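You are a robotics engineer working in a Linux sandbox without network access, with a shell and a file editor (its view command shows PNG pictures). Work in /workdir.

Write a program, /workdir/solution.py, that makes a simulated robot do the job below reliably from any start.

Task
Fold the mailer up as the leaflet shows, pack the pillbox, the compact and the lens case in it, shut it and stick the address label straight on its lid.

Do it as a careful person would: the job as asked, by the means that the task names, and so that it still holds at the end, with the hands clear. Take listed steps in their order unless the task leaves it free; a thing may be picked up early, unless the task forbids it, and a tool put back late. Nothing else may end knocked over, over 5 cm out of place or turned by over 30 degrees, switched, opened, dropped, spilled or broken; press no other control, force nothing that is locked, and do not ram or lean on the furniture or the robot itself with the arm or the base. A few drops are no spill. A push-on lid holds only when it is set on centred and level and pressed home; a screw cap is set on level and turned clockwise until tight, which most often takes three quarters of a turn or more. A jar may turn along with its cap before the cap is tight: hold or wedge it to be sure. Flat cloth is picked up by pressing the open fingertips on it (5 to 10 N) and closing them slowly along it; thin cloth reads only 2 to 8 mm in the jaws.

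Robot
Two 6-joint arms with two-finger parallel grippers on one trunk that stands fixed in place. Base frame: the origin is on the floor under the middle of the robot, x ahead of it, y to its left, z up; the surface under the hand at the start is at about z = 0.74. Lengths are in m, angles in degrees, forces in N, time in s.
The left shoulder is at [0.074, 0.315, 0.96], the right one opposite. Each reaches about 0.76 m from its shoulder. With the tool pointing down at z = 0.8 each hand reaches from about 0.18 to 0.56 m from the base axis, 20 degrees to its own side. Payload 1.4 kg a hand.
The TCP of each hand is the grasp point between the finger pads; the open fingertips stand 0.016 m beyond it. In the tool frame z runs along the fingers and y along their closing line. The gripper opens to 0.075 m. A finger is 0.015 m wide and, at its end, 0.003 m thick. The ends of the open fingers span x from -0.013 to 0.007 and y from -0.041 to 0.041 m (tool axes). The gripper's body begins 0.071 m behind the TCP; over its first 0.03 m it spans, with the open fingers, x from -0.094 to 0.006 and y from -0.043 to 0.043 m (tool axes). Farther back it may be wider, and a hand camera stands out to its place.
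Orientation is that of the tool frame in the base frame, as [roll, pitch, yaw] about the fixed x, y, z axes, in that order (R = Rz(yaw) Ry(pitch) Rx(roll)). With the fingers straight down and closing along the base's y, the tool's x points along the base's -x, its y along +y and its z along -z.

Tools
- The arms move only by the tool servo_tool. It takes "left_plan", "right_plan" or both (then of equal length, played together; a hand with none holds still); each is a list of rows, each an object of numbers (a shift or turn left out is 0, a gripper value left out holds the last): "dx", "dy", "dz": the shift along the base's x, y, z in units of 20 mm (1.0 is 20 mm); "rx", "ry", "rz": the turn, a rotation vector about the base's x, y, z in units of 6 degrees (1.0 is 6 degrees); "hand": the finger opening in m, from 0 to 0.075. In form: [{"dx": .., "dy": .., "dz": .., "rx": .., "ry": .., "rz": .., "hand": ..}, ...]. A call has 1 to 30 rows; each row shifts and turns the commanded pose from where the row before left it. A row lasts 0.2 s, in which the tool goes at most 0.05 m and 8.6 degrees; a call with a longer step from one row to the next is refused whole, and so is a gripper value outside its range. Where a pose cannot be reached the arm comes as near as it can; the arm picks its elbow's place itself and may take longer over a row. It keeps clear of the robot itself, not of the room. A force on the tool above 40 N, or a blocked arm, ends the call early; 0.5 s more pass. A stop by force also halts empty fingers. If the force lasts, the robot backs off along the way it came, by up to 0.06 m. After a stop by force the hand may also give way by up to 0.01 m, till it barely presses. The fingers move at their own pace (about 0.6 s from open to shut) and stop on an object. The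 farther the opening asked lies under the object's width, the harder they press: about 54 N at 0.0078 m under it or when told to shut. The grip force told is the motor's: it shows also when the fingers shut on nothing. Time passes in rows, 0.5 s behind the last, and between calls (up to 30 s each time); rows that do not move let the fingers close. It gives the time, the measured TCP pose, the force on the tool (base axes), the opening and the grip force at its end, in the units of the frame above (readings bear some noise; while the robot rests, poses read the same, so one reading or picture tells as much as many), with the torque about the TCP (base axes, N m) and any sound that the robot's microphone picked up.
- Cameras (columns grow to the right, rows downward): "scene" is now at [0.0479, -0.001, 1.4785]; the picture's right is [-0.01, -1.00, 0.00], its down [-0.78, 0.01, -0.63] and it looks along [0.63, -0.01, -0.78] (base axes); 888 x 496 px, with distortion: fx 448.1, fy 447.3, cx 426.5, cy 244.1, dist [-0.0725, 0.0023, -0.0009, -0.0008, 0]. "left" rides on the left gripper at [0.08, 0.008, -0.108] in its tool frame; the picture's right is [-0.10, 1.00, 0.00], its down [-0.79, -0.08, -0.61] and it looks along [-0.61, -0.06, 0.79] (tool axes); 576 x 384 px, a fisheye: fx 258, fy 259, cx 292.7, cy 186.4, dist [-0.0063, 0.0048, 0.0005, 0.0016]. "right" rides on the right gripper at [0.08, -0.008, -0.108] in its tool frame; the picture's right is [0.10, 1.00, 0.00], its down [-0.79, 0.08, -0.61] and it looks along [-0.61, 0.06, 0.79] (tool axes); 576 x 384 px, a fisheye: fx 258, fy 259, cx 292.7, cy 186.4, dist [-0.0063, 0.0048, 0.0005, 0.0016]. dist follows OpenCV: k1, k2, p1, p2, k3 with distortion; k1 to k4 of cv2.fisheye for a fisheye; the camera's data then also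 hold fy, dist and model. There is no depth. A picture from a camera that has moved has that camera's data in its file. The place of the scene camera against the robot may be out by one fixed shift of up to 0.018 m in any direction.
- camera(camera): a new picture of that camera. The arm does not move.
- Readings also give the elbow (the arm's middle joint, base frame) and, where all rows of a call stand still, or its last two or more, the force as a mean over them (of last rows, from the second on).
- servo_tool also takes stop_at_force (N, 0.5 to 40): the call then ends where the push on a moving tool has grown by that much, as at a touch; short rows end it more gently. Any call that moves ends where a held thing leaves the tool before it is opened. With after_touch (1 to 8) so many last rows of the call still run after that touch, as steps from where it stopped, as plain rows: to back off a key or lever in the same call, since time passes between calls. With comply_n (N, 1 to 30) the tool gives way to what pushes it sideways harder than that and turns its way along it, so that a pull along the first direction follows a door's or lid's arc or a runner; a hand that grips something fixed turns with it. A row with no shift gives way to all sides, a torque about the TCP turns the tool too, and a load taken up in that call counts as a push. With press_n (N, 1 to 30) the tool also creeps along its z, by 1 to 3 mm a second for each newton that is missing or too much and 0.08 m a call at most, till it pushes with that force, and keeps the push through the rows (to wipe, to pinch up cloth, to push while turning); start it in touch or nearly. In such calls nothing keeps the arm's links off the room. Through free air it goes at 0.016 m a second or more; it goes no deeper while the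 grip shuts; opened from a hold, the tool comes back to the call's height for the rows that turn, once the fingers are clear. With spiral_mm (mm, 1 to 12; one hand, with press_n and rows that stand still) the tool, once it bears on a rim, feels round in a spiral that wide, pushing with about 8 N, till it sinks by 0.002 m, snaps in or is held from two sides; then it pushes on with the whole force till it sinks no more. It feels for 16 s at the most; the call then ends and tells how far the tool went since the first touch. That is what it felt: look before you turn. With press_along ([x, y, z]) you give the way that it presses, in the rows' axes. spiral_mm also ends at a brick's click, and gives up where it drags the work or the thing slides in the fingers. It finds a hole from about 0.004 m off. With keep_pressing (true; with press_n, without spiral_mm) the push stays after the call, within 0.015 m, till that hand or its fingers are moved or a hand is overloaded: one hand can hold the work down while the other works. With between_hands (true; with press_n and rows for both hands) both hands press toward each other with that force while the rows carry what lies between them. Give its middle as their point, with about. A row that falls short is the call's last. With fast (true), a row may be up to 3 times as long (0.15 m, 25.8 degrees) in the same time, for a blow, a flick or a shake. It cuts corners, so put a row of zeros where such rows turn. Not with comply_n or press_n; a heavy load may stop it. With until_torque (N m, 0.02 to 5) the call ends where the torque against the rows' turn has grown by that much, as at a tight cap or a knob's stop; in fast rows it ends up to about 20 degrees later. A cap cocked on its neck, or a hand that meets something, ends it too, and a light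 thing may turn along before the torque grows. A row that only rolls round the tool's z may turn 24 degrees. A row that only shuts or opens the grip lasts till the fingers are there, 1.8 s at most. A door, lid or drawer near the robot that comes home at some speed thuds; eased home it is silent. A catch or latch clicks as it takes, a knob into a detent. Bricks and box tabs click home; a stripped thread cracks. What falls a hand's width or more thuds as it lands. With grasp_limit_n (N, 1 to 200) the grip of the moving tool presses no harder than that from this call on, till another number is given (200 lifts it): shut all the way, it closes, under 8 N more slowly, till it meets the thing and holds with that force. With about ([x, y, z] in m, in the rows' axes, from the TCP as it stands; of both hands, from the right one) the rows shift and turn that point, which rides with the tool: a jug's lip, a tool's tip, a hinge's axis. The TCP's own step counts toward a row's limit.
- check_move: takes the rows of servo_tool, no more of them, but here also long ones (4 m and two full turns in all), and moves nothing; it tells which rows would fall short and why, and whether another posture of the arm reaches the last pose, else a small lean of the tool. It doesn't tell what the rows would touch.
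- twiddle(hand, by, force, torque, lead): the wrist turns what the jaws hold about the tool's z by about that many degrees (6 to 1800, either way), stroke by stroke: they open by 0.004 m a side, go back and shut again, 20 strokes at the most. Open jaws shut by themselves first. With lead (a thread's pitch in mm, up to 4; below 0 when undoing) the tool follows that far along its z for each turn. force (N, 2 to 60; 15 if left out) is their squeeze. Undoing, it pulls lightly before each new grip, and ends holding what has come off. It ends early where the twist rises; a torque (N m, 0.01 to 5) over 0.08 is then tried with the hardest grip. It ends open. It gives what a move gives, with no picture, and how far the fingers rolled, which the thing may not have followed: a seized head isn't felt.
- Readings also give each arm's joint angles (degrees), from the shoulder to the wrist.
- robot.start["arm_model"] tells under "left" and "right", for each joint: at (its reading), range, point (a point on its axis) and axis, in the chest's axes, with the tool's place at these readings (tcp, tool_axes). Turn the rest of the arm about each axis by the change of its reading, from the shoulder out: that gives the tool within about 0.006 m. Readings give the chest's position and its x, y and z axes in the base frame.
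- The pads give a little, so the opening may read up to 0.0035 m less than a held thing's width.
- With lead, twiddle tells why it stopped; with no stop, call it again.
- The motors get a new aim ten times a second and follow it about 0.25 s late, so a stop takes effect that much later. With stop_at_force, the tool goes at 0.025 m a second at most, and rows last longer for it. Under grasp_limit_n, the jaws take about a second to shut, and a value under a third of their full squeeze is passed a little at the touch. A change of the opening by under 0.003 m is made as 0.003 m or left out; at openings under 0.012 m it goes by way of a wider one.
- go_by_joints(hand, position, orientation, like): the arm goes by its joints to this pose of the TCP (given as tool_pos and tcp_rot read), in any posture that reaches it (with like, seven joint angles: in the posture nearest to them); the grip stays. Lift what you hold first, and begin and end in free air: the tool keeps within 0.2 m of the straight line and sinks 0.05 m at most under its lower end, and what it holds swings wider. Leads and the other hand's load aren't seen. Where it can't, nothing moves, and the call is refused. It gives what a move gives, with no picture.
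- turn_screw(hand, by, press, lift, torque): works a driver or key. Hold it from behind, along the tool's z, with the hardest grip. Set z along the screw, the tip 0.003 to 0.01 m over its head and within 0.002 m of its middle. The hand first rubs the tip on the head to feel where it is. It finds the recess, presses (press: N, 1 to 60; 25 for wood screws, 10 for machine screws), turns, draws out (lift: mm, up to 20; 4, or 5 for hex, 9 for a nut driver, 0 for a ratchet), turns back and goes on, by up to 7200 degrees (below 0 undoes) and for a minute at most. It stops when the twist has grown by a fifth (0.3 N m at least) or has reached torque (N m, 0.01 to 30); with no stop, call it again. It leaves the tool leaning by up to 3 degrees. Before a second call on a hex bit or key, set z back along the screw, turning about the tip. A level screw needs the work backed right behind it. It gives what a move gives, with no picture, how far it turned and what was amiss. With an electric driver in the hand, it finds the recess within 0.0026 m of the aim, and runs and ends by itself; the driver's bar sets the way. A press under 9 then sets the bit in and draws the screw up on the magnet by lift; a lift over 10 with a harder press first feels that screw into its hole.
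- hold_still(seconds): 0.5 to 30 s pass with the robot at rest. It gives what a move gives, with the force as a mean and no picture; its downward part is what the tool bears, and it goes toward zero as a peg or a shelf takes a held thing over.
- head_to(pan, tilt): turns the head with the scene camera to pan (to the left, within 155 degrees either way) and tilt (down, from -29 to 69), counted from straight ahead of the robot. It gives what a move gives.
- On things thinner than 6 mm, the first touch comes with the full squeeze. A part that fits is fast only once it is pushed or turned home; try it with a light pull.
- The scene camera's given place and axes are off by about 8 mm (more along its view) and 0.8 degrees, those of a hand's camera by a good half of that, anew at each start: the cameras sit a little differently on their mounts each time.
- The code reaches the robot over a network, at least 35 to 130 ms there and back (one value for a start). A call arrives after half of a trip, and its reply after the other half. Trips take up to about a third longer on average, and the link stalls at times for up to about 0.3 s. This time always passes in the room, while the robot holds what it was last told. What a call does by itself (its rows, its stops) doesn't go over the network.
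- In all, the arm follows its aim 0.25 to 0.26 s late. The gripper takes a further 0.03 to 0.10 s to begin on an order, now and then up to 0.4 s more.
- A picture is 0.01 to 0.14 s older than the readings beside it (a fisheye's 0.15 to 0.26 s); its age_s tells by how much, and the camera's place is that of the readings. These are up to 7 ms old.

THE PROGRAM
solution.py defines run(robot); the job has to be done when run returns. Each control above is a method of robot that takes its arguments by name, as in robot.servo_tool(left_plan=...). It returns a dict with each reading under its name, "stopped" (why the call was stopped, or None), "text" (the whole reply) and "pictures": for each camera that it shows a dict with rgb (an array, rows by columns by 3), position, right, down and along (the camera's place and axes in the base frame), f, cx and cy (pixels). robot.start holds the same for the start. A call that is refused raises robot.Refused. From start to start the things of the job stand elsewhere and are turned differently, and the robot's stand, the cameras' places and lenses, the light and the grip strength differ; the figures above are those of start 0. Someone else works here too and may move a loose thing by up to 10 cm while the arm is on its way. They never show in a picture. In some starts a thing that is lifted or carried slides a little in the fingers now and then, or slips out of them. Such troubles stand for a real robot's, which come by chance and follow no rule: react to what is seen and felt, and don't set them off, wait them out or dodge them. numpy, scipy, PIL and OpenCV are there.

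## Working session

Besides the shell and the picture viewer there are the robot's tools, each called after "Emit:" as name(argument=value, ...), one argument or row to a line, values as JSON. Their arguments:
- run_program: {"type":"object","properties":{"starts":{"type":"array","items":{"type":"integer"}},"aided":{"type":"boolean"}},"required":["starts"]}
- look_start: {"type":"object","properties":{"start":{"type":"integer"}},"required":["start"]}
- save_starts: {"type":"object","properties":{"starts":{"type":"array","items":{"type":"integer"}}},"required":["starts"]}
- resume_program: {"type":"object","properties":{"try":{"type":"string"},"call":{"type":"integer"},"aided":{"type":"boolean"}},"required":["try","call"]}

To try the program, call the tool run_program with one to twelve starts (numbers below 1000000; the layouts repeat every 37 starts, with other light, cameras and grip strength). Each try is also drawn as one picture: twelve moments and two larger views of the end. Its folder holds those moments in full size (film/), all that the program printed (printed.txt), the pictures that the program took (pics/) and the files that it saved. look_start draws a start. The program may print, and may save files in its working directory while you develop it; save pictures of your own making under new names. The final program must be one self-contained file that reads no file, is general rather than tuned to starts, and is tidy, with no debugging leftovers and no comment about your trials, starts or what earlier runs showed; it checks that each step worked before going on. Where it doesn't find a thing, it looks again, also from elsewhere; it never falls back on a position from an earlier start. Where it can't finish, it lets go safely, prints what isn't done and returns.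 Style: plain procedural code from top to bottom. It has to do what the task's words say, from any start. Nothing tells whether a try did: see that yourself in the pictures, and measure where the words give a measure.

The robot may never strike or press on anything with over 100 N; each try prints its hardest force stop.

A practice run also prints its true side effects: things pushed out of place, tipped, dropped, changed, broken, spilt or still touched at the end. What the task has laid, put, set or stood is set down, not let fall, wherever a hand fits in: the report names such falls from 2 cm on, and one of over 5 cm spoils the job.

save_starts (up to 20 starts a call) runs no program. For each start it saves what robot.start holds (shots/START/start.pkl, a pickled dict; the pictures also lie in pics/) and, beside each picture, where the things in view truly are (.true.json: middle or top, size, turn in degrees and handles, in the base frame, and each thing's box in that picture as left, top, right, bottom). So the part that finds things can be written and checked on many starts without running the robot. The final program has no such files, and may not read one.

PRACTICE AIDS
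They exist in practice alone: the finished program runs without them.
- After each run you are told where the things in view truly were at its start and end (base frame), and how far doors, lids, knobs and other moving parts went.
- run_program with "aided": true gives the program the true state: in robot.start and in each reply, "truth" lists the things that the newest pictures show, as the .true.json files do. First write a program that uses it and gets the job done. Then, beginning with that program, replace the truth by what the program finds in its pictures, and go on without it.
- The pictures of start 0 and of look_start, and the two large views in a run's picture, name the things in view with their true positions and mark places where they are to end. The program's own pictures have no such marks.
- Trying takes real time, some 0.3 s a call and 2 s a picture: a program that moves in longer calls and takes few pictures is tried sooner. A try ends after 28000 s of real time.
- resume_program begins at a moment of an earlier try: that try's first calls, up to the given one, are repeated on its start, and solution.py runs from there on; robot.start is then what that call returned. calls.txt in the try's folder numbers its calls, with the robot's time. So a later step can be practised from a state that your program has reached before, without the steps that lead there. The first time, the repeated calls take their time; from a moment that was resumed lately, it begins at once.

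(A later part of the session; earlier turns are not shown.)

Emit:
run_program(
  starts=[139,123,146,147,132,144,120,134],
  aided=true,
)

```text
start 139: the program ran to its end; ended at 495 s after 279 calls; force stops 0; side effects: none; picture: runs/088_start139/film.png
truly, at the start (base frame, m): mailer middle [0.361, 0.04, 0.741], turned -131.0 degrees; pillbox middle [0.457, 0.363, 0.759], turned -103.0 degrees; mailer inside top [0.364, 0.038, 0.743], turned -131.0 degrees; compact middle [0.379, 0.381, 0.758], turned -103.0 degrees; lens case middle [0.301, 0.399, 0.758], turned -103.0 degrees; address label middle [0.357, -0.364, 0.815], turned -61.0 degrees; lost property board middle [0.374, 0.382, 0.745], turned -103.0 degrees; mailer right outer wall middle [0.282, -0.05, 0.741], turned to -0.0 degrees (shut 90.0, open 0.0); mailer right front ear middle [0.223, 0.015, 0.741], turned to -0.0 degrees (shut 90.0, open 0.0); mailer right wall top middle [0.259, -0.076, 0.741], turned to 0.0 degrees (shut 90.0, open 0.0); mailer right inner wall middle [0.237, -0.102, 0.741], turned to 0.0 degrees (shut 90.0, open 0.0); mailer front wall middle [0.295, 0.098, 0.741], turned to 0.0 degrees (shut 90.0, open 0.0); mailer right back ear middle [0.354, -0.099, 0.741], turned to 0.0 degrees (shut 90.0, open 0.0); mailer back wall middle [0.427, -0.018, 0.741], turned to -0.0 degrees (shut 90.0, open 0.0); mailer left front ear middle [0.368, 0.18, 0.741], turned to -0.0 degrees (shut 90.0, open 0.0); mailer right lid wing middle [0.427, -0.15, 0.741], turned to 0.0 degrees (shut 90.0, open 0.0)
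truly, at the end (base frame, m): mailer middle [0.421, 0.025, 0.741], turned -90.0 degrees; pillbox middle [0.457, 0.363, 0.759], turned -103.0 degrees; mailer inside top [0.425, 0.025, 0.743], turned -90.0 degrees; compact middle [0.379, 0.381, 0.758], turned -103.0 degrees; lens case middle [0.301, 0.399, 0.758], turned -103.0 degrees; address label middle [0.357, -0.364, 0.815], turned -61.0 degrees; label feeder middle [0.39, -0.345, 0.777], turned -61.0 degrees; lost property board middle [0.374, 0.382, 0.745], turned -103.0 degrees; mailer left inner wall middle [0.421, 0.214, 0.742], turned to 0.1 degrees (shut 90.0, open 0.0); mailer left front ear middle [0.35, 0.128, 0.773], turned to -42.7 degrees (shut 90.0, open 0.0); mailer left wall top middle [0.421, 0.18, 0.742], turned to -0.1 degrees (shut 90.0, open 0.0); mailer left lid wing middle [0.529, 0.125, 0.848], turned to 0.9 degrees (shut 90.0, open 0.0); mailer right inner wall middle [0.422, -0.164, 0.742], turned to 0.0 degrees (shut 90.0, open 0.0); mailer left outer wall middle [0.421, 0.145, 0.742], turned to 0.0 degrees (shut 90.0, open 0.0); mailer left back ear middle [0.491, 0.135, 0.769], turned to 0.2 degrees (shut 90.0, open 0.0); mailer right front ear middle [0.35, -0.079, 0.773], turned to -42.7 degrees (shut 90.0, open 0.0)
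truly, parts that move: mailer right outer wall turns from 90 (shut) to 0 (open) degrees: -0 at the start, -2.5 to 0.4 on the way, 0 at the end; mailer right front ear turns from 90 (shut) to 0 (open) degrees: -0 at the start, -77.5 to -0 on the way, -42.7 at the end; mailer right wall top turns from 90 (shut) to 0 (open) degrees: 0 at the start, -0.1 to 0 on the way, -0.1 at the end; mailer right inner wall turns from 90 (shut) to 0 (open) degrees: 0 at the start, 0 to 0.1 on the way, 0 at the end; mailer front wall turns from 90 (shut) to 0 (open) degrees: 0 at the start, -41.4 to 160.9 on the way, 94.6 at the end; mailer right back ear turns from 90 (shut) to 0 (open) degrees: 0 at the start, 0 to 0.1 on the way, 0.1 at the end; mailer back wall turns from 90 (shut) to 0 (open) degrees: -0 at the start, -0.1 to 116.1 on the way, 64.3 at the end; mailer left front ear turns from 90 (shut) to 0 (open) degrees: -0 at the start, -77.5 to 0.4 on the way, -42.7 at the end

start 123: the program ran to its end; ended at 434 s after 249 calls; force stops 0; side effects: none; picture: runs/088_start123/film.png
truly, at the start (base frame, m): mailer middle [0.417, -0.044, 0.741], turned -30.0 degrees; pillbox middle [0.483, 0.462, 0.759], turned 7.0 degrees; mailer inside top [0.419, -0.041, 0.743], turned -30.0 degrees; compact middle [0.493, 0.383, 0.758], turned 7.0 degrees; lens case middle [0.503, 0.304, 0.758], turned 7.0 degrees; address label middle [0.471, -0.375, 0.815], turned -93.0 degrees; mailer left front ear middle [0.279, -0.064, 0.741], turned to -0.0 degrees (shut 90.0, open 0.0); mailer left outer wall middle [0.313, 0.016, 0.741], turned to -0.0 degrees (shut 90.0, open 0.0); mailer left wall top middle [0.283, 0.033, 0.741], turned to -0.0 degrees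 (shut 90.0, open 0.0); mailer left inner wall middle [0.254, 0.05, 0.741], turned to -0.0 degrees (shut 90.0, open 0.0); mailer front wall middle [0.374, -0.12, 0.741], turned to 0.0 degrees (shut 90.0, open 0.0); mailer left back ear middle [0.365, 0.086, 0.741], turned to 0.0 degrees (shut 90.0, open 0.0); mailer back wall middle [0.461, 0.032, 0.741], turned to -0.0 degrees (shut 90.0, open 0.0); mailer right front ear middle [0.469, -0.174, 0.741], turned to -0.0 degrees (shut 90.0, open 0.0); mailer right outer wall middle [0.521, -0.104, 0.741], turned to -0.0 degrees (shut 90.0, open 0.0); lost property board middle [0.494, 0.378, 0.745], turned 7.0 degrees
truly, at the end (base frame, m): mailer middle [0.407, -0.017, 0.741], turned -89.0 degrees; pillbox middle [0.483, 0.462, 0.759], turned 7.0 degrees; mailer inside top [0.411, -0.017, 0.743], turned -89.0 degrees; compact middle [0.493, 0.383, 0.758], turned 7.0 degrees; lens case middle [0.503, 0.304, 0.758], turned 7.0 degrees; address label middle [0.471, -0.375, 0.815], turned -93.0 degrees; label feeder middle [0.509, -0.377, 0.777], turned -93.0 degrees; lost property board middle [0.494, 0.378, 0.745], turned 7.0 degrees; mailer right inner wall middle [0.41, -0.206, 0.742], turned to 0.0 degrees (shut 90.0, open 0.0); mailer right front ear middle [0.338, -0.123, 0.772], turned to -37.8 degrees (shut 90.0, open 0.0); mailer right wall top middle [0.409, -0.172, 0.742], turned to -0.0 degrees (shut 90.0, open 0.0); mailer left inner wall middle [0.404, 0.172, 0.742], turned to 0.0 degrees (shut 90.0, open 0.0); mailer right lid wing middle [0.515, -0.116, 0.848], turned to 0.6 degrees (shut 90.0, open 0.0); mailer right outer wall middle [0.409, -0.137, 0.742], turned to 0.1 degrees (shut 90.0, open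 0.0); mailer left front ear middle [0.335, 0.087, 0.772], turned to -37.8 degrees (shut 90.0, open 0.0); mailer left wall top middle [0.404, 0.138, 0.742], turned to -0.0 degrees (shut 90.0, open 0.0)
truly, parts that move: mailer left front ear turns from 90 (shut) to 0 (open) degrees: -0 at the start, -73 to -0 on the way, -37.8 at the end; mailer left outer wall turns from 90 (shut) to 0 (open) degrees: -0 at the start, -2.3 to 0.6 on the way, 0 at the end; mailer left wall top turns from 90 (shut) to 0 (open) degrees: -0 at the start, -0.1 to -0 on the way, -0 at the end; mailer left inner wall turns from 90 (shut) to 0 (open) degrees: -0 at the start, -0.1 to 0.1 on the way, 0 at the end; mailer front wall turns from 90 (shut) to 0 (open) degrees: 0 at the start, -41 to 159.5 on the way, 92.5 at the end; mailer left back ear turns from 90 (shut) to 0 (open) degrees: 0 at the start, -0.1 to 0 on the way, 0 at the end; mailer back wall turns from 90 (shut) to 0 (open) degrees: -0 at the start, -0.2 to 117.8 on the way, 64.7 at the end; mailer right front ear turns from 90 (shut) to 0 (open) degrees: -0 at the start, -73 to -0 on the way, -37.8 at the end

start 146: the program ran to its end; ended at 474 s after 259 calls; force stops 0; side effects: none; picture: runs/088_start146/film.png
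truly, at the start (base frame, m): mailer middle [0.513, 0.028, 0.741], turned -154.0 degrees; pillbox middle [0.492, 0.338, 0.759], turned -161.0 degrees; mailer inside top [0.515, 0.024, 0.743], turned -154.0 degrees; compact middle [0.466, 0.413, 0.758], turned -161.0 degrees; lens case middle [0.44, 0.489, 0.758], turned -161.0 degrees; address label middle [0.45, -0.366, 0.815], turned -76.0 degrees; label feeder middle [0.487, -0.356, 0.777], turned -76.0 degrees; lost property board middle [0.465, 0.418, 0.745], turned -161.0 degrees; mailer right lid wing middle [0.501, -0.174, 0.741], turned to 0.0 degrees (shut 90.0, open 0.0); mailer right back ear middle [0.453, -0.099, 0.741], turned to 0.0 degrees (shut 90.0, open 0.0); mailer right inner wall middle [0.343, -0.056, 0.741], turned to 0.0 degrees (shut 90.0, open 0.0); mailer right wall top middle [0.374, -0.041, 0.741], turned to 0.0 degrees (shut 90.0, open 0.0); mailer tuck flap middle [0.627, -0.203, 0.741], turned to -0.0 degrees (shut 90.0, open 0.0); mailer right outer wall middle [0.405, -0.026, 0.741], turned to -0.0 degrees (shut 90.0, open 0.0)
truly, at the end (base frame, m): mailer middle [0.429, 0.008, 0.741], turned -89.0 degrees; pillbox middle [0.492, 0.338, 0.759], turned -161.0 degrees; mailer inside top [0.433, 0.008, 0.743], turned -89.0 degrees; compact middle [0.466, 0.413, 0.758], turned -161.0 degrees; lens case middle [0.44, 0.489, 0.758], turned -161.0 degrees; address label middle [0.45, -0.366, 0.815], turned -76.0 degrees; label feeder middle [0.487, -0.356, 0.777], turned -76.0 degrees; lost property board middle [0.465, 0.418, 0.745], turned -161.0 degrees; mailer left inner wall middle [0.426, 0.197, 0.742], turned to 0.0 degrees (shut 90.0, open 0.0); mailer right inner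 wall middle [0.431, -0.181, 0.742], turned to 0.0 degrees (shut 90.0, open 0.0); mailer left front ear middle [0.357, 0.112, 0.772], turned to -37.7 degrees (shut 90.0, open 0.0); mailer left wall top middle [0.427, 0.163, 0.742], turned to -0.0 degrees (shut 90.0, open 0.0); mailer right front ear middle [0.36, -0.097, 0.772], turned to -37.7 degrees (shut 90.0, open 0.0); mailer right wall top middle [0.431, -0.146, 0.742], turned to -0.1 degrees (shut 90.0, open 0.0); mailer left lid wing middle [0.537, 0.11, 0.847], turned to 0.2 degrees (shut 90.0, open 0.0); mailer left outer wall middle [0.427, 0.128, 0.742], turned to 0.0 degrees (shut 90.0, open 0.0)
truly, parts that move: mailer right lid wing turns from 90 (shut) to 0 (open) degrees: 0 at the start, 0 to 0.8 on the way, 0.8 at the end; mailer right back ear turns from 90 (shut) to 0 (open) degrees: 0 at the start, 0 to 0.7 on the way, -0 at the end; mailer right inner wall turns from 90 (shut) to 0 (open) degrees: 0 at the start, 0 to 0.1 on the way, 0 at the end; mailer right wall top turns from 90 (shut) to 0 (open) degrees: 0 at the start, -0.1 to 0 on the way, -0.1 at the end; mailer tuck flap turns from 90 (shut) to 0 (open) degrees: -0 at the start, -0 to 0.2 on the way, 0.2 at the end; mailer right outer wall turns from 90 (shut) to 0 (open) degrees: -0 at the start, -1.3 to 0.8 on the way, 0 at the end; mailer front wall turns from 90 (shut) to 0 (open) degrees: 0 at the start, -38.8 to 159.5 on the way, 92.7 at the end; mailer right front ear turns from 90 (shut) to 0 (open) degrees: -0 at the start, -72.8 to -0 on the way, -37.7 at the end

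start 147: the program ran to its end; ended at 279 s after 172 calls; force stops 0; side effects: none; picture: runs/088_start147/film.png
truly, at the start (base frame, m): mailer middle [0.459, 0.001, 0.741], turned -35.0 degrees; pillbox middle [0.491, 0.332, 0.759], turned 90.0 degrees; mailer inside top [0.461, 0.004, 0.743], turned -35.0 degrees; compact middle [0.571, 0.332, 0.758], turned 90.0 degrees; lens case middle [0.651, 0.332, 0.758], turned 90.0 degrees; address label middle [0.431, -0.405, 0.815], turned -112.0 degrees; mailer front wall middle [0.409, -0.071, 0.741], turned to 0.0 degrees (shut 90.0, open 0.0); mailer left front ear middle [0.319, -0.007, 0.741], turned to -0.0 degrees (shut 90.0, open 0.0); mailer right front ear middle [0.499, -0.133, 0.741], turned to -0.0 degrees (shut 90.0, open 0.0); mailer left outer wall middle [0.361, 0.07, 0.741], turned to -0.0 degrees (shut 90.0, open 0.0); mailer left wall top middle [0.333, 0.09, 0.741], turned to 0.0 degrees (shut 90.0, open 0.0); mailer left inner wall middle [0.305, 0.11, 0.741], turned to 0.0 degrees (shut 90.0, open 0.0); mailer right outer wall middle [0.557, -0.068, 0.741], turned to -0.0 degrees (shut 90.0, open 0.0); mailer back wall middle [0.51, 0.073, 0.741], turned to -0.0 degrees (shut 90.0, open 0.0); mailer left back ear middle [0.419, 0.135, 0.741], turned to 0.0 degrees (shut 90.0, open 0.0); mailer right wall top middle [0.586, -0.089, 0.741], turned to 0.0 degrees (shut 90.0, open 0.0)
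truly, at the end (base frame, m): mailer middle [0.413, 0.001, 0.742], turned -79.0 degrees; pillbox middle [0.491, 0.332, 0.759], turned 90.0 degrees; mailer inside top [0.417, 0.002, 0.743], turned -79.0 degrees; compact middle [0.571, 0.332, 0.758], turned 90.0 degrees; lens case middle [0.651, 0.332, 0.758], turned 90.0 degrees; address label middle [0.431, -0.405, 0.815], turned -112.0 degrees; label feeder middle [0.466, -0.42, 0.777], turned -112.0 degrees; mailer left inner wall middle [0.377, 0.186, 0.742], turned to 0.1 degrees (shut 90.0, open 0.0); mailer right inner wall middle [0.449, -0.185, 0.742], turned to 0.1 degrees (shut 90.0, open 0.0); mailer right front ear middle [0.349, -0.124, 0.742], turned to 0.0 degrees (shut 90.0, open 0.0); mailer left wall top middle [0.384, 0.153, 0.742], turned to -0.1 degrees (shut 90.0, open 0.0); mailer right wall top middle [0.443, -0.151, 0.742], turned to -0.1 degrees (shut 90.0, open 0.0); lost property board middle [0.576, 0.332, 0.745], turned 90.0 degrees; mailer right outer wall middle [0.436, -0.117, 0.742], turned to 0.0 degrees (shut 90.0, open 0.0); mailer left outer wall middle [0.39, 0.119, 0.742], turned to 0.0 degrees (shut 90.0, open 0.0); mailer left front ear middle [0.307, 0.092, 0.742], turned to 0.0 degrees (shut 90.0, open 0.0)
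truly, parts that move: mailer front wall turns from 90 (shut) to 0 (open) degrees: 0 at the start, 0 to 0 on the way, 0 at the end; mailer left front ear turns from 90 (shut) to 0 (open) degrees: -0 at the start, -0 to -0 on the way, 0 at the end; mailer right front ear turns from 90 (shut) to 0 (open) degrees: -0 at the start, -0 to -0 on the way, 0 at the end; mailer left outer wall turns from 90 (shut) to 0 (open) degrees: -0 at the start, -0 to -0 on the way, 0 at the end; mailer left wall top turns from 90 (shut) to 0 (open) degrees: 0 at the start, -0.1 to 0 on the way, -0.1 at the end; mailer left inner wall turns from 90 (shut) to 0 (open) degrees: 0 at the start, 0 to 0.1 on the way, 0.1 at the end; mailer right outer wall turns from 90 (shut) to 0 (open) degrees: -0 at the start, -0 to -0 on the way, 0 at the end; mailer back wall turns from 90 (shut) to 0 (open) degrees: -0 at the start, -0 to -0 on the way, -0 at the end
Stopped at laying the blank square: the blank does not lie square.
Not done: laying the blank square, raising the back wall, raising the front wall, lifting the right side, lifting the left side, folding the left ears in, folding the right ears in, locking the right side wall, locking the left side wall, packing the pillbox, packing the compact, packing the lens case, folding the left wing in, folding the right wing in, shutting the lid, sticking the label on.

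start 132: the program ran to its end; ended at 264 s after 177 calls; force stops 0; side effects: none; picture: runs/088_start132/film.png
truly, at the start (base frame, m): mailer middle [0.372, 0.006, 0.741], turned -105.0 degrees; pillbox middle [0.612, 0.245, 0.759], turned -123.0 degrees; mailer inside top [0.375, 0.005, 0.743], turned -105.0 degrees; compact middle [0.544, 0.288, 0.758], turned -123.0 degrees; lens case middle [0.477, 0.332, 0.758], turned -123.0 degrees; address label middle [0.342, -0.439, 0.815], turned -83.0 degrees; mailer right front ear middle [0.259, -0.077, 0.741], turned to -0.0 degrees (shut 90.0, open 0.0); mailer right outer wall middle [0.34, -0.11, 0.741], turned to -0.0 degrees (shut 90.0, open 0.0); mailer right wall top middle [0.331, -0.143, 0.741], turned to 0.0 degrees (shut 90.0, open 0.0); mailer front wall middle [0.287, 0.029, 0.741], turned to 0.0 degrees (shut 90.0, open 0.0); mailer right inner wall middle [0.322, -0.176, 0.741], turned to 0.0 degrees (shut 90.0, open 0.0); mailer right back ear middle [0.426, -0.123, 0.741], turned to 0.0 degrees (shut 90.0, open 0.0); mailer back wall middle [0.457, -0.017, 0.741], turned to -0.0 degrees (shut 90.0, open 0.0); mailer left front ear middle [0.317, 0.135, 0.741], turned to -0.0 degrees (shut 90.0, open 0.0); mailer left outer wall middle [0.403, 0.122, 0.741], turned to -0.0 degrees (shut 90.0, open 0.0); mailer right lid wing middle [0.514, -0.136, 0.741], turned to 0.0 degrees (shut 90.0, open 0.0)
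truly, at the end (base frame, m): mailer middle [0.394, -0.003, 0.742], turned -92.0 degrees; pillbox middle [0.612, 0.245, 0.759], turned -123.0 degrees; mailer inside top [0.398, -0.003, 0.743], turned -92.0 degrees; compact middle [0.544, 0.288, 0.758], turned -123.0 degrees; lens case middle [0.477, 0.332, 0.758], turned -123.0 degrees; address label middle [0.342, -0.439, 0.815], turned -83.0 degrees; label feeder middle [0.379, -0.434, 0.777], turned -83.0 degrees; mailer right inner wall middle [0.387, -0.192, 0.742], turned to 0.1 degrees (shut 90.0, open 0.0); mailer right wall top middle [0.388, -0.157, 0.742], turned to -0.1 degrees (shut 90.0, open 0.0); mailer left inner wall middle [0.401, 0.186, 0.742], turned to 0.1 degrees (shut 90.0, open 0.0); mailer right outer wall middle [0.389, -0.122, 0.742], turned to 0.0 degrees (shut 90.0, open 0.0); mailer right front ear middle [0.303, -0.109, 0.742], turned to 0.0 degrees (shut 90.0, open 0.0); lost property board middle [0.54, 0.291, 0.745], turned -123.0 degrees; mailer left wall top middle [0.399, 0.152, 0.742], turned to -0.1 degrees (shut 90.0, open 0.0); mailer left front ear middle [0.311, 0.111, 0.742], turned to 0.0 degrees (shut 90.0, open 0.0); mailer right back ear middle [0.476, -0.116, 0.742], turned to 0.0 degrees (shut 90.0, open 0.0)
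truly, parts that move: mailer right front ear turns from 90 (shut) to 0 (open) degrees: -0 at the start, -0 to -0 on the way, 0 at the end; mailer right outer wall turns from 90 (shut) to 0 (open) degrees: -0 at the start, -0 to -0 on the way, 0 at the end; mailer right wall top turns from 90 (shut) to 0 (open) degrees: 0 at the start, -0.1 to 0 on the way, -0.1 at the end; mailer front wall turns from 90 (shut) to 0 (open) degrees: 0 at the start, 0 to 0 on the way, 0 at the end; mailer right inner wall turns from 90 (shut) to 0 (open) degrees: 0 at the start, 0 to 0.2 on the way, 0.1 at the end; mailer right back ear turns from 90 (shut) to 0 (open) degrees: 0 at the start, 0 to 0 on the way, 0 at the end; mailer back wall turns from 90 (shut) to 0 (open) degrees: -0 at the start, -0 to -0 on the way, -0 at the end; mailer left front ear turns from 90 (shut) to 0 (open) degrees: -0 at the start, -0 to -0 on the way, 0 at the end
Stopped at laying the blank square: the blank does not lie square.
Not done: laying the blank square, raising the back wall, raising the front wall, lifting the right side, lifting the left side, folding the left ears in, folding the right ears in, locking the right side wall, locking the left side wall, packing the pillbox, packing the compact, packing the lens case, folding the left wing in, folding the right wing in, shutting the lid, sticking the label on.

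start 144: the program ran to its end; ended at 396 s after 206 calls; force stops 0; side effects: none; picture: runs/088_start144/film.png
truly, at the start (base frame, m): mailer middle [0.439, 0.04, 0.741], turned -73.0 degrees; pillbox middle [0.448, 0.436, 0.759], turned 113.0 degrees; mailer inside top [0.443, 0.042, 0.743], turned -73.0 degrees; compact middle [0.521, 0.467, 0.758], turned 113.0 degrees; lens case middle [0.595, 0.498, 0.758], turned 113.0 degrees; address label middle [0.438, -0.31, 0.815], turned -128.0 degrees; label feeder middle [0.468, -0.334, 0.777], turned -128.0 degrees; mailer right front ear middle [0.388, -0.09, 0.741], turned to -0.0 degrees (shut 90.0, open 0.0); mailer right inner wall middle [0.493, -0.141, 0.741], turned to 0.0 degrees (shut 90.0, open 0.0); lost property board middle [0.526, 0.469, 0.745], turned 113.0 degrees; mailer right wall top middle [0.484, -0.108, 0.741], turned to 0.0 degrees (shut 90.0, open 0.0); mailer right outer wall middle [0.474, -0.074, 0.741], turned to -0.0 degrees (shut 90.0, open 0.0)
truly, at the end (base frame, m): mailer middle [0.412, 0.059, 0.741], turned -90.0 degrees; pillbox middle [0.448, 0.436, 0.759], turned 113.0 degrees; mailer inside top [0.416, 0.059, 0.743], turned -90.0 degrees; compact middle [0.521, 0.467, 0.758], turned 113.0 degrees; lens case middle [0.595, 0.498, 0.758], turned 113.0 degrees; address label middle [0.438, -0.31, 0.815], turned -128.0 degrees; label feeder middle [0.468, -0.334, 0.777], turned -128.0 degrees; mailer left inner wall middle [0.413, 0.248, 0.742], turned to 0.0 degrees (shut 90.0, open 0.0); mailer left front ear middle [0.342, 0.162, 0.773], turned to -42.7 degrees (shut 90.0, open 0.0); mailer left wall top middle [0.413, 0.214, 0.742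], turned to -0.1 degrees (shut 90.0, open 0.0); lost property board middle [0.526, 0.469, 0.745], turned 113.0 degrees; mailer left lid wing middle [0.523, 0.158, 0.847], turned to -0.0 degrees (shut 90.0, open 0.0); mailer left outer wall middle [0.413, 0.179, 0.742], turned to 0.0 degrees (shut 90.0, open 0.0); mailer left back ear middle [0.483, 0.168, 0.768], turned to -0.1 degrees (shut 90.0, open 0.0); mailer right inner wall middle [0.411, -0.13, 0.742], turned to 0.0 degrees (shut 90.0, open 0.0); mailer front wall middle [0.358, 0.059, 0.773], turned to 94.8 degrees (shut 90.0, open 0.0)
truly, parts that move: mailer right front ear turns from 90 (shut) to 0 (open) degrees: -0 at the start, -77.5 to -0 on the way, -42.7 at the end; mailer right inner wall turns from 90 (shut) to 0 (open) degrees: 0 at the start, 0 to 0.1 on the way, 0 at the end; mailer right wall top turns from 90 (shut) to 0 (open) degrees: 0 at the start, -0.1 to 0 on the way, -0 at the end; mailer right outer wall turns from 90 (shut) to 0 (open) degrees: -0 at the start, -1.9 to 2.2 on the way, 0 at the end; mailer left inner wall turns from 90 (shut) to 0 (open) degrees: 0 at the start, 0 to 0.1 on the way, 0 at the end; mailer left wall top turns from 90 (shut) to 0 (open) degrees: 0 at the start, -0.1 to 0 on the way, -0.1 at the end; mailer left outer wall turns from 90 (shut) to 0 (open) degrees: -0 at the start, -1.8 to 0.4 on the way, 0 at the end; mailer left front ear turns from 90 (shut) to 0 (open) degrees: -0 at the start, -77.5 to -0 on the way, -42.7 at the end

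start 120: the program ran to its end; ended at 351 s after 181 calls; force stops 0; side effects: none; picture: runs/088_start120/film.png
truly, at the start (base frame, m): mailer middle [0.4, -0.105, 0.741], turned -96.0 degrees; pillbox middle [0.618, 0.364, 0.759], turned -34.0 degrees; mailer inside top [0.404, -0.106, 0.743], turned -96.0 degrees; compact middle [0.574, 0.298, 0.758], turned -34.0 degrees; lens case middle [0.529, 0.231, 0.758], turned -34.0 degrees; address label middle [0.395, -0.475, 0.815], turned -82.0 degrees; mailer front wall middle [0.313, -0.096, 0.741], turned to 0.0 degrees (shut 90.0, open 0.0); mailer right front ear middle [0.302, -0.205, 0.741], turned to -0.0 degrees (shut 90.0, open 0.0); mailer right outer wall middle [0.387, -0.225, 0.741], turned to -0.0 degrees (shut 90.0, open 0.0); mailer left front ear middle [0.325, 0.013, 0.741], turned to -0.0 degrees (shut 90.0, open 0.0); mailer right wall top middle [0.383, -0.259, 0.741], turned to 0.0 degrees (shut 90.0, open 0.0); mailer left outer wall middle [0.413, 0.014, 0.741], turned to -0.0 degrees (shut 90.0, open 0.0); mailer back wall middle [0.487, -0.115, 0.741], turned to -0.0 degrees (shut 90.0, open 0.0); mailer right inner wall middle [0.379, -0.293, 0.741], turned to 0.0 degrees (shut 90.0, open 0.0); mailer right back ear middle [0.474, -0.224, 0.741], turned to 0.0 degrees (shut 90.0, open 0.0); mailer left wall top middle [0.416, 0.049, 0.741], turned to 0.0 degrees (shut 90.0, open 0.0)
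truly, at the end (base frame, m): mailer middle [0.422, -0.046, 0.741], turned -88.0 degrees; pillbox middle [0.618, 0.364, 0.759], turned -34.0 degrees; mailer inside top [0.426, -0.046, 0.743], turned -88.0 degrees; compact middle [0.574, 0.298, 0.758], turned -34.0 degrees; lens case middle [0.529, 0.231, 0.758], turned -34.0 degrees; address label middle [0.395, -0.475, 0.815], turned -82.0 degrees; label feeder middle [0.432, -0.47, 0.777], turned -82.0 degrees; mailer right inner wall middle [0.431, -0.235, 0.742], turned to 0.0 degrees (shut 90.0, open 0.0); mailer right front ear middle [0.356, -0.153, 0.773], turned to -40.3 degrees (shut 90.0, open 0.0); mailer right wall top middle [0.429, -0.201, 0.742], turned to -0.1 degrees (shut 90.0, open 0.0); mailer right lid wing middle [0.54, -0.141, 0.845], turned to -0.0 degrees (shut 90.0, open 0.0); mailer right outer wall middle [0.428, -0.166, 0.742], turned to 0.0 degrees (shut 90.0, open 0.0); mailer right back ear middle [0.498, -0.153, 0.768], turned to -0.1 degrees (shut 90.0, open 0.0); mailer left inner wall middle [0.414, 0.143, 0.742], turned to 0.0 degrees (shut 90.0, open 0.0); lost property board middle [0.571, 0.294, 0.745], turned -34.0 degrees; mailer front wall middle [0.368, -0.048, 0.773], turned to 93.8 degrees (shut 90.0, open 0.0)
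truly, parts that move: mailer front wall turns from 90 (shut) to 0 (open) degrees: 0 at the start, -40 to 160 on the way, 93.8 at the end; mailer right front ear turns from 90 (shut) to 0 (open) degrees: -0 at the start, -74.7 to -0 on the way, -40.3 at the end; mailer right outer wall turns from 90 (shut) to 0 (open) degrees: -0 at the start, -1.4 to 0.5 on the way, 0 at the end; mailer left front ear turns from 90 (shut) to 0 (open) degrees: -0 at the start, -74.7 to -0 on the way, -40.3 at the end; mailer right wall top turns from 90 (shut) to 0 (open) degrees: 0 at the start, -0.1 to 0 on the way, -0.1 at the end; mailer left outer wall turns from 90 (shut) to 0 (open) degrees: -0 at the start, -1.5 to 2.1 on the way, 0 at the end; mailer back wall turns from 90 (shut) to 0 (open) degrees: -0 at the start, -0.2 to 136.7 on the way, 61.4 at the end; mailer right inner wall turns from 90 (shut) to 0 (open) degrees: 0 at the start, 0 to 0.1 on the way, 0 at the end

start 134: the program ran to its end; ended at 472 s after 279 calls; force stops 0; side effects: none; picture: runs/088_start134/film.png
truly, at the start (base frame, m): mailer middle [0.381, 0.038, 0.741], turned -76.0 degrees; pillbox middle [0.558, 0.475, 0.759], turned -26.0 degrees; mailer inside top [0.385, 0.039, 0.743], turned -76.0 degrees; compact middle [0.522, 0.403, 0.758], turned -26.0 degrees; lens case middle [0.487, 0.332, 0.758], turned -26.0 degrees; address label middle [0.348, -0.372, 0.815], turned -76.0 degrees; mailer front wall middle [0.296, 0.017, 0.741], turned to 0.0 degrees (shut 90.0, open 0.0); mailer right front ear middle [0.323, -0.09, 0.741], turned to -0.0 degrees (shut 90.0, open 0.0); mailer right outer wall middle [0.41, -0.079, 0.741], turned to -0.0 degrees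 (shut 90.0, open 0.0); mailer right wall top middle [0.418, -0.113, 0.741], turned to 0.0 degrees (shut 90.0, open 0.0); mailer left front ear middle [0.271, 0.124, 0.741], turned to -0.0 degrees (shut 90.0, open 0.0); mailer right inner wall middle [0.426, -0.146, 0.741], turned to 0.0 degrees (shut 90.0, open 0.0); mailer left outer wall middle [0.353, 0.154, 0.741], turned to -0.0 degrees (shut 90.0, open 0.0); mailer right back ear middle [0.491, -0.049, 0.741], turned to 0.0 degrees (shut 90.0, open 0.0); mailer back wall middle [0.467, 0.058, 0.741], turned to -0.0 degrees (shut 90.0, open 0.0); mailer left wall top middle [0.345, 0.188, 0.741], turned to 0.0 degrees (shut 90.0, open 0.0)
truly, at the end (base frame, m): mailer middle [0.425, 0.014, 0.741], turned -88.0 degrees; pillbox middle [0.558, 0.475, 0.759], turned -26.0 degrees; mailer inside top [0.429, 0.014, 0.743], turned -88.0 degrees; compact middle [0.522, 0.403, 0.758], turned -26.0 degrees; lens case middle [0.487, 0.332, 0.758], turned -26.0 degrees; address label middle [0.348, -0.372, 0.815], turned -76.0 degrees; label feeder middle [0.384, -0.363, 0.777], turned -76.0 degrees; lost property board middle [0.52, 0.399, 0.745], turned -26.0 degrees; mailer left inner wall middle [0.417, 0.203, 0.742], turned to 0.1 degrees (shut 90.0, open 0.0); mailer left front ear middle [0.35, 0.115, 0.773], turned to -40.7 degrees (shut 90.0, open 0.0); mailer right inner wall middle [0.432, -0.175, 0.741], turned to 0.1 degrees (shut 90.0, open 0.0); mailer left wall top middle [0.419, 0.169, 0.742], turned to -0.1 degrees (shut 90.0, open 0.0); mailer right front ear middle [0.358, -0.093, 0.773], turned to -40.7 degrees (shut 90.0, open 0.0); mailer right wall top middle [0.431, -0.141, 0.742], turned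 to -0.1 degrees (shut 90.0, open 0.0); mailer left outer wall middle [0.42, 0.134, 0.742], turned to 0.0 degrees (shut 90.0, open 0.0); mailer left lid wing middle [0.531, 0.118, 0.847], turned to 0.3 degrees (shut 90.0, open 0.0)
truly, parts that move: mailer front wall turns from 90 (shut) to 0 (open) degrees: 0 at the start, -42.2 to 160.3 on the way, 93.7 at the end; mailer right front ear turns from 90 (shut) to 0 (open) degrees: -0 at the start, -75.7 to -0 on the way, -40.7 at the end; mailer right outer wall turns from 90 (shut) to 0 (open) degrees: -0 at the start, -2.1 to 2 on the way, 0 at the end; mailer right wall top turns from 90 (shut) to 0 (open) degrees: 0 at the start, -0.1 to 0 on the way, -0.1 at the end; mailer left front ear turns from 90 (shut) to 0 (open) degrees: -0 at the start, -75.7 to -0 on the way, -40.7 at the end; mailer right inner wall turns from 90 (shut) to 0 (open) degrees: 0 at the start, 0 to 0.1 on the way, 0.1 at the end; mailer left outer wall turns from 90 (shut) to 0 (open) degrees: -0 at the start, -1.9 to 0.7 on the way, 0 at the end; mailer right back ear turns from 90 (shut) to 0 (open) degrees: 0 at the start, -0.3 to 1.1 on the way, 0.5 at the end
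```

```bash
cd /workdir && ls && ls runs | tail -12 && wc -l src/*.py && cat src/erect.py | head -220
```

```text
__pycache__
dev
pics
runs
shots
solution.py
src
src_080
src_083
src_086
start0
087_start134
087_start138
087_start144
087_start147
088_start120
088_start123
088_start132
088_start134
088_start139
088_start144
088_start146
088_start147
   53 src/cam.py
  140 src/card.py
  152 src/dbg.py
  505 src/erect.py
   72 src/flat.py
    5 src/head.py
  144 src/kin.py
  145 src/label.py
  143 src/look.py
   78 src/main.py
   78 src/model.py
  284 src/motion.py
  135 src/pack.py
  130 src/shut.py
  102 src/things.py
   27 src/tips.py
 2193 total


OTHER = {'left': 'right', 'right': 'left'}
WALL = 0.063
# A flap that is pried off the table: its crease (x across it, toward the floor), which way round the hand stands
# to it, and the hand's pitch.
FRONT = planar(-0.0565, 0.04), -1, 38
INNER = planar(0, 0.158, -90), 1, 27
ON_FLAT_TUCK = pose((0.243, 0.055, 0.002), 110, 40)


def in_base(hand, key, B):
    """A key is a pose or (pose, opening, push) in the axes B, as the left hand would play it."""
    T, grip, push = (key + (None,) * 2)[:3] if isinstance(key, tuple) else (key, None, None)
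    if push is not None:
        s = SIDE[hand]
        push = ((wrench(push) * (1, s, 1, s, 1, s)).reshape(2, 3) @ B[:3, :3].T).ravel()
    return None if T is None else B @ mirror(hand, T), grip, push


def play(hand, keys, speed=0.06, rest=1, **options):
    """Lead the hand through keys in the mailer's axes."""
    move(speed, rest, options, **{hand: [in_base(hand, key, S['box']) for key in keys]})


def strain(hand, keys, speed=0.06, gain=0.7):
    """Play keys under load, a call each, making up for what the hand falls short by."""
    for key in keys:
        play(hand, [key], speed)
        make_up(hand, gain)


def approach(hand, keys):
    play(hand, keys, 0.15)
    settle(hand)


def local(hand):
    return mirror(hand, inv(S['box']) @ where(hand))


def panel(name, **angles):
    """Frame of a panel, of the left one where there are two, at these angles."""
    def full(part):
        return part if part in PANELS else 'left ' + part.replace('_', ' ')
    return panel_frames({full(part): a for part, a in angles.items()})[full(name)]


def hold(hand, T, force=18, high=0.08):
    """Press the shut fingertips on the card."""
    approach(hand, [(up(T, high), 0.0), up(T, 0.016)])
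    play(hand, [T, (None, None, (0, 0, -force))], 0.03)


def lift_off(hand, high=0.09):
    unload(hand)
    move(**{hand: [up(wanted(hand), 0.01), up(wanted(hand), high)]})


def jaws(flap, x, z, roll=0, y=0):
    """The hand across a flap's crease, with the point y of its closing line at x and z."""
    crease, way, pitch = flap
    return crease @ pose((x, 0, z), -90 * way, pitch, way * roll, (0.005, -way * y, 0))


def pry(hand, flap, strokes):
    """One fingertip holds the card down at the crease, while the other presses on the flap's edge and rolls it up."""
    crease, way, _ = flap
    inward, x = crease[:3, 0], 0.0075
    for stroke in range(strokes):
        play(hand, [jaws(flap, x, 0.01, 2, WIDE / 2)], 0.12)
        settle(hand, tries=3)
        play(hand, [jaws(flap, x, 0.002, 2, WIDE / 2)], 0.02)
        play(hand, [(None, None, 1.5 * inward + (0, 0, -10)), (None, None, 3 * inward + (0, 0, -22))], rest=2)
        stay(hand, 1, 0.042, grasp_limit_n=13)
        gap = width(hand)
        x = apply(inv(crease) @ local(hand), (0.005, -way * gap / 2, 0))[0]
        note('squeezed', gap, '%.1f' % (x * 1000))  #dev
        play(hand, [(jaws(flap, x, 0.002, roll, gap / 2), None, inward + (0, 0, -22)) for roll in (-5, -15, -28, -36, -43)], rest=6)
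        play(hand, [(jaws(flap, x, 0.002, -43, WIDE / 2), WIDE, (0, 0, -10))], 0.12, grasp_limit_n=200)
        x = 0.004
        play(hand, [(jaws(flap, x, 0.008, -38, WIDE / 2), None, NO_PUSH), jaws(flap, x, 0.011, -20, WIDE / 2)], 0.12)
    play(hand, [jaws(flap, x, 0.1, -5, WIDE / 2)], 0.15)


def pry_up(hand, flap, name, enough):
    """Pry at a flat flap until it stays up by enough degrees to be gripped."""
    for _ in range(5):
        if S['angles'].get(name, 0) >= enough:
            return
        play(hand, [(jaws(flap, 0.0075, 0.1, 2, WIDE / 2), WIDE), jaws(flap, 0.0075, 0.04, 2, WIDE / 2)], 0.15)
        if flap is FRONT and has_moved():
            lift_off(hand)
            raise Failed('the mailer was moved')
        pry(hand, flap, 2 if S['angles'].get(name, 0) < 12 else 1)
        park(hand)
        look({name: 28}, {name: (-3, 60)})
    if S['angles'][name] < enough - 6:
        raise Failed('a flap would not come up')


def take(hand, flap, angle, slack=0.0, push=NO_PUSH):
    """Shut the jaws on a slanting flap, raising it upright as they shut. Where it holds them apart, lean back with it."""
    deep = min(0.026, WALL * math.sin(math.radians(angle)) - 0.002)
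    keys = []
    for a in np.radians(np.linspace(min(angle, 80), 90, 7)):
        gap = min(deep / math.tan(a) + CARD / math.sin(a) + slack, WIDE - 0.004) * (a < 1.57)
        keys.append((jaws(flap, -WALL * math.cos(a) - 0.0015, WALL * math.sin(a) - deep, 0, -gap / 2), gap, push))
    T, gap, _ = keys[0]
    T, gap = moved(T, *flap[0][:3, 0] * -0.003), min(gap + 0.012, WIDE)
    approach(hand, [(up(T, 0.08), gap), up(T, 0.004)])
    play(hand, keys, 0.05, 3)
    note('shut to', width(hand), S['reply'][hand + '_grip_force'])  #dev
    if width(hand) > 0.0026:
        play(hand, [(jaws(flap, (deep - WALL) * 0.28 - 0.0015, (WALL - deep) * 0.96, 16), None, np.divide(push, 2))], rest=3)
    clamp(hand, 'a flap')


def room(points):
    """How far the points are from the board, and from the feeder."""
    return outside(points, S['board'], 0.13, 0.25), outside(points, S['label'] @ planar(0.025, 0), 0.145, 0.12)


def work_place():
    """The y at which the mailer and the hands have most room between the board and the feeder."""
    def merit(y):
        fingers = room(np.array([(0.42 + x, y + side, 0) for x in (-0.02, 0.02) for side in (-0.235, 0.235)]))[0]
        hands = room(np.array([(0.42 + x, y + side, 0) for x in np.arange(-0.1, 0.11, 0.02) for side in (-0.26, 0.26)]))[1]
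        return min(*room(RIM + (0.42, y, 0)), fingers, hands, 0.03) - 0.2 * abs(y)
    return max(np.arange(-0.07, 0.071, 0.005), key=merit)


def turning_place(hand, grasp, y):
    """The place near y at which both hands reach to turn the floor over."""
    def merit(place):
        B = up(planar(*place), FLOOR)
        reach = min(reach_margin(hand, [B @ mirror(hand, lift_key(grasp, a, 97 - a)[0]) for a in (120, 143)]),
                    reach_margin(OTHER[hand], [B @ mirror(OTHER[hand], up(ON_FLAT_TUCK, 0.03))]))
        return min(*room(apply(B, RIM)), 0.02) + min(reach - 0.1, 0) - 0.05 * math.hypot(place[0] - 0.365, place[1] - y)
    return max(itertools.product((0.365, 0.35, 0.335), np.arange(-0.07, 0.071, 0.01)), key=merit)


def on_blank(hand, B):
    """The fingertips on the hand's side of the flat blank, with the hand leaning toward its arm."""
    p = apply(B, (0.03, 0.17 * SIDE[hand], 0.002))
    x, y = (0.17, 0.3 * SIDE[hand]) - p[:2]
    return pose(p, math.degrees(math.atan2(y, x)), np.clip(125 * (math.hypot(x, y) - 0.21), 5, 40))


def drag_path(x, y):
    """Poses that take the blank to a place, square to the robot, clear of other things and within reach."""
    start, end = np.array([*S['box'][:2, 3], yaw_of(S['box'])]), np.array([x, y, 0])
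    farthest = max(apply(S['box'], RIM)[:, 0].max(), 0.71)

    def path(shares):
        via = start + (end - start) * shares
        return [up(planar(*p), FLOOR) for p in [*np.linspace(start, via, 6)[1:], *np.linspace(via, end, 6)[1:]]]

    def merit(shares):
        points = np.concatenate([apply(B, RIM[::3]) for B in path(shares)])
        reach = min(reach_margin(hand, [on_blank(hand, B) for B in path(shares)]) for hand in SIDE)
        return min(*room(points), farthest + 0.015 - points[:, 0].max(), 0.015, reach - 0.05) - 0.002 * np.ptp(shares)
    return path(max(itertools.product((0.5, 0, 1), repeat=3), key=merit))


def lies_at(x, y, within):
    return math.hypot(*S['box'][:2, 3] - (x, y)) < within and abs(yaw_of(S['box'])) < 5


def lay_square():
    """Drag the blank square before the robot, with the fingertips of both hands on it."""
    S['place'] = 0.42, work_place()
    note('work place', '%.3f' % S['place'][1])  #dev
    goal = 0.405, S['place'][1]
    if not lies_at(*goal, 0.02):
        path = drag_path(*goal)
        start = {hand: on_blank(hand, S['box']) for hand in SIDE}
        move(0.15, **{hand: [(up(T, 0.1), 0.0), up(T, 0.016)] for hand, T in start.items()})
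        settle(*SIDE, tries=2)
        move(0.03, **{hand: [T, (None, None, (0, 0, -6))] for hand, T in start.items()})
        tell('pressed', 'left', 'scene')  #dev
        move(0.06, **{hand: [on_blank(hand, B) for B in path] for hand in SIDE})
        tell('dragged', 'right', 'scene')  #dev
        move(0.06, **{hand: [(None, None, NO_PUSH), up(wanted(hand), 0.01), up(wanted(hand), 0.1)] for hand in SIDE})
        park(*SIDE)
        S['box'] = path[-1]
        look(wide=True)
    if not lies_at(*goal, 0.02):
        raise Failed('the blank does not lie square')


def front_hand():
    """The hand that best reaches the front wall where the blank lies."""
    def merit(hand):
        return reach_margin(hand, [S['box'] @ mirror(hand, jaws(FRONT, 0.005, z, roll, WIDE / 2)) for z, roll in ((0.1, 2), (0, 2), (0, -43))])
    note('front hand', ['%.2f' % merit(hand) for hand in SIDE])  #dev
    return max(SIDE, key=merit)


def grasp_on_front(hand):
    """The hand's pose on the front wall, as it would be on the flat blank."""
    T = local(hand)
    angle = math.degrees(math.atan2(T[0, 1], T[2, 1]))
    look({'front': angle})
    x, y, _ = (inv(panel('front', front=angle)) @ local(hand))[:3, 3]
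    note('grasp %.1f %.1f at %.1f' % (x * 1000, y * 1000, angle), width(hand))  #dev
    if width(hand) < 0.0008 or not -0.112 < x < -0.07 or abs(y) > 0.075:
        raise Failed('the front wall has slipped from the fingers')
    return pose((x, y, 0), 90, FRONT[2], -90)


def lift_key(grasp, floor, front, lift=0, twist=0, along=0):
    """The front wall in the hand, at an angle to the floor, which is itself tilted up about the back crease."""
    tilt = planar(0.0565, 0) @ frame(ry(math.radians(floor))) @ planar(-0.0565, 0)
    T = tilt @ panel('front', front=front) @ grasp
    force = tilt[:3, :3] @ (along, 0, lift)
    return T, None, np.r_[force, np.cross(apply(tilt, (-0.0565, 0.02, 0)) - apply(T, (0, 0, -TIP)), force) + (0, twist, 0)]


def slide(hand, grasp, x, y):
```

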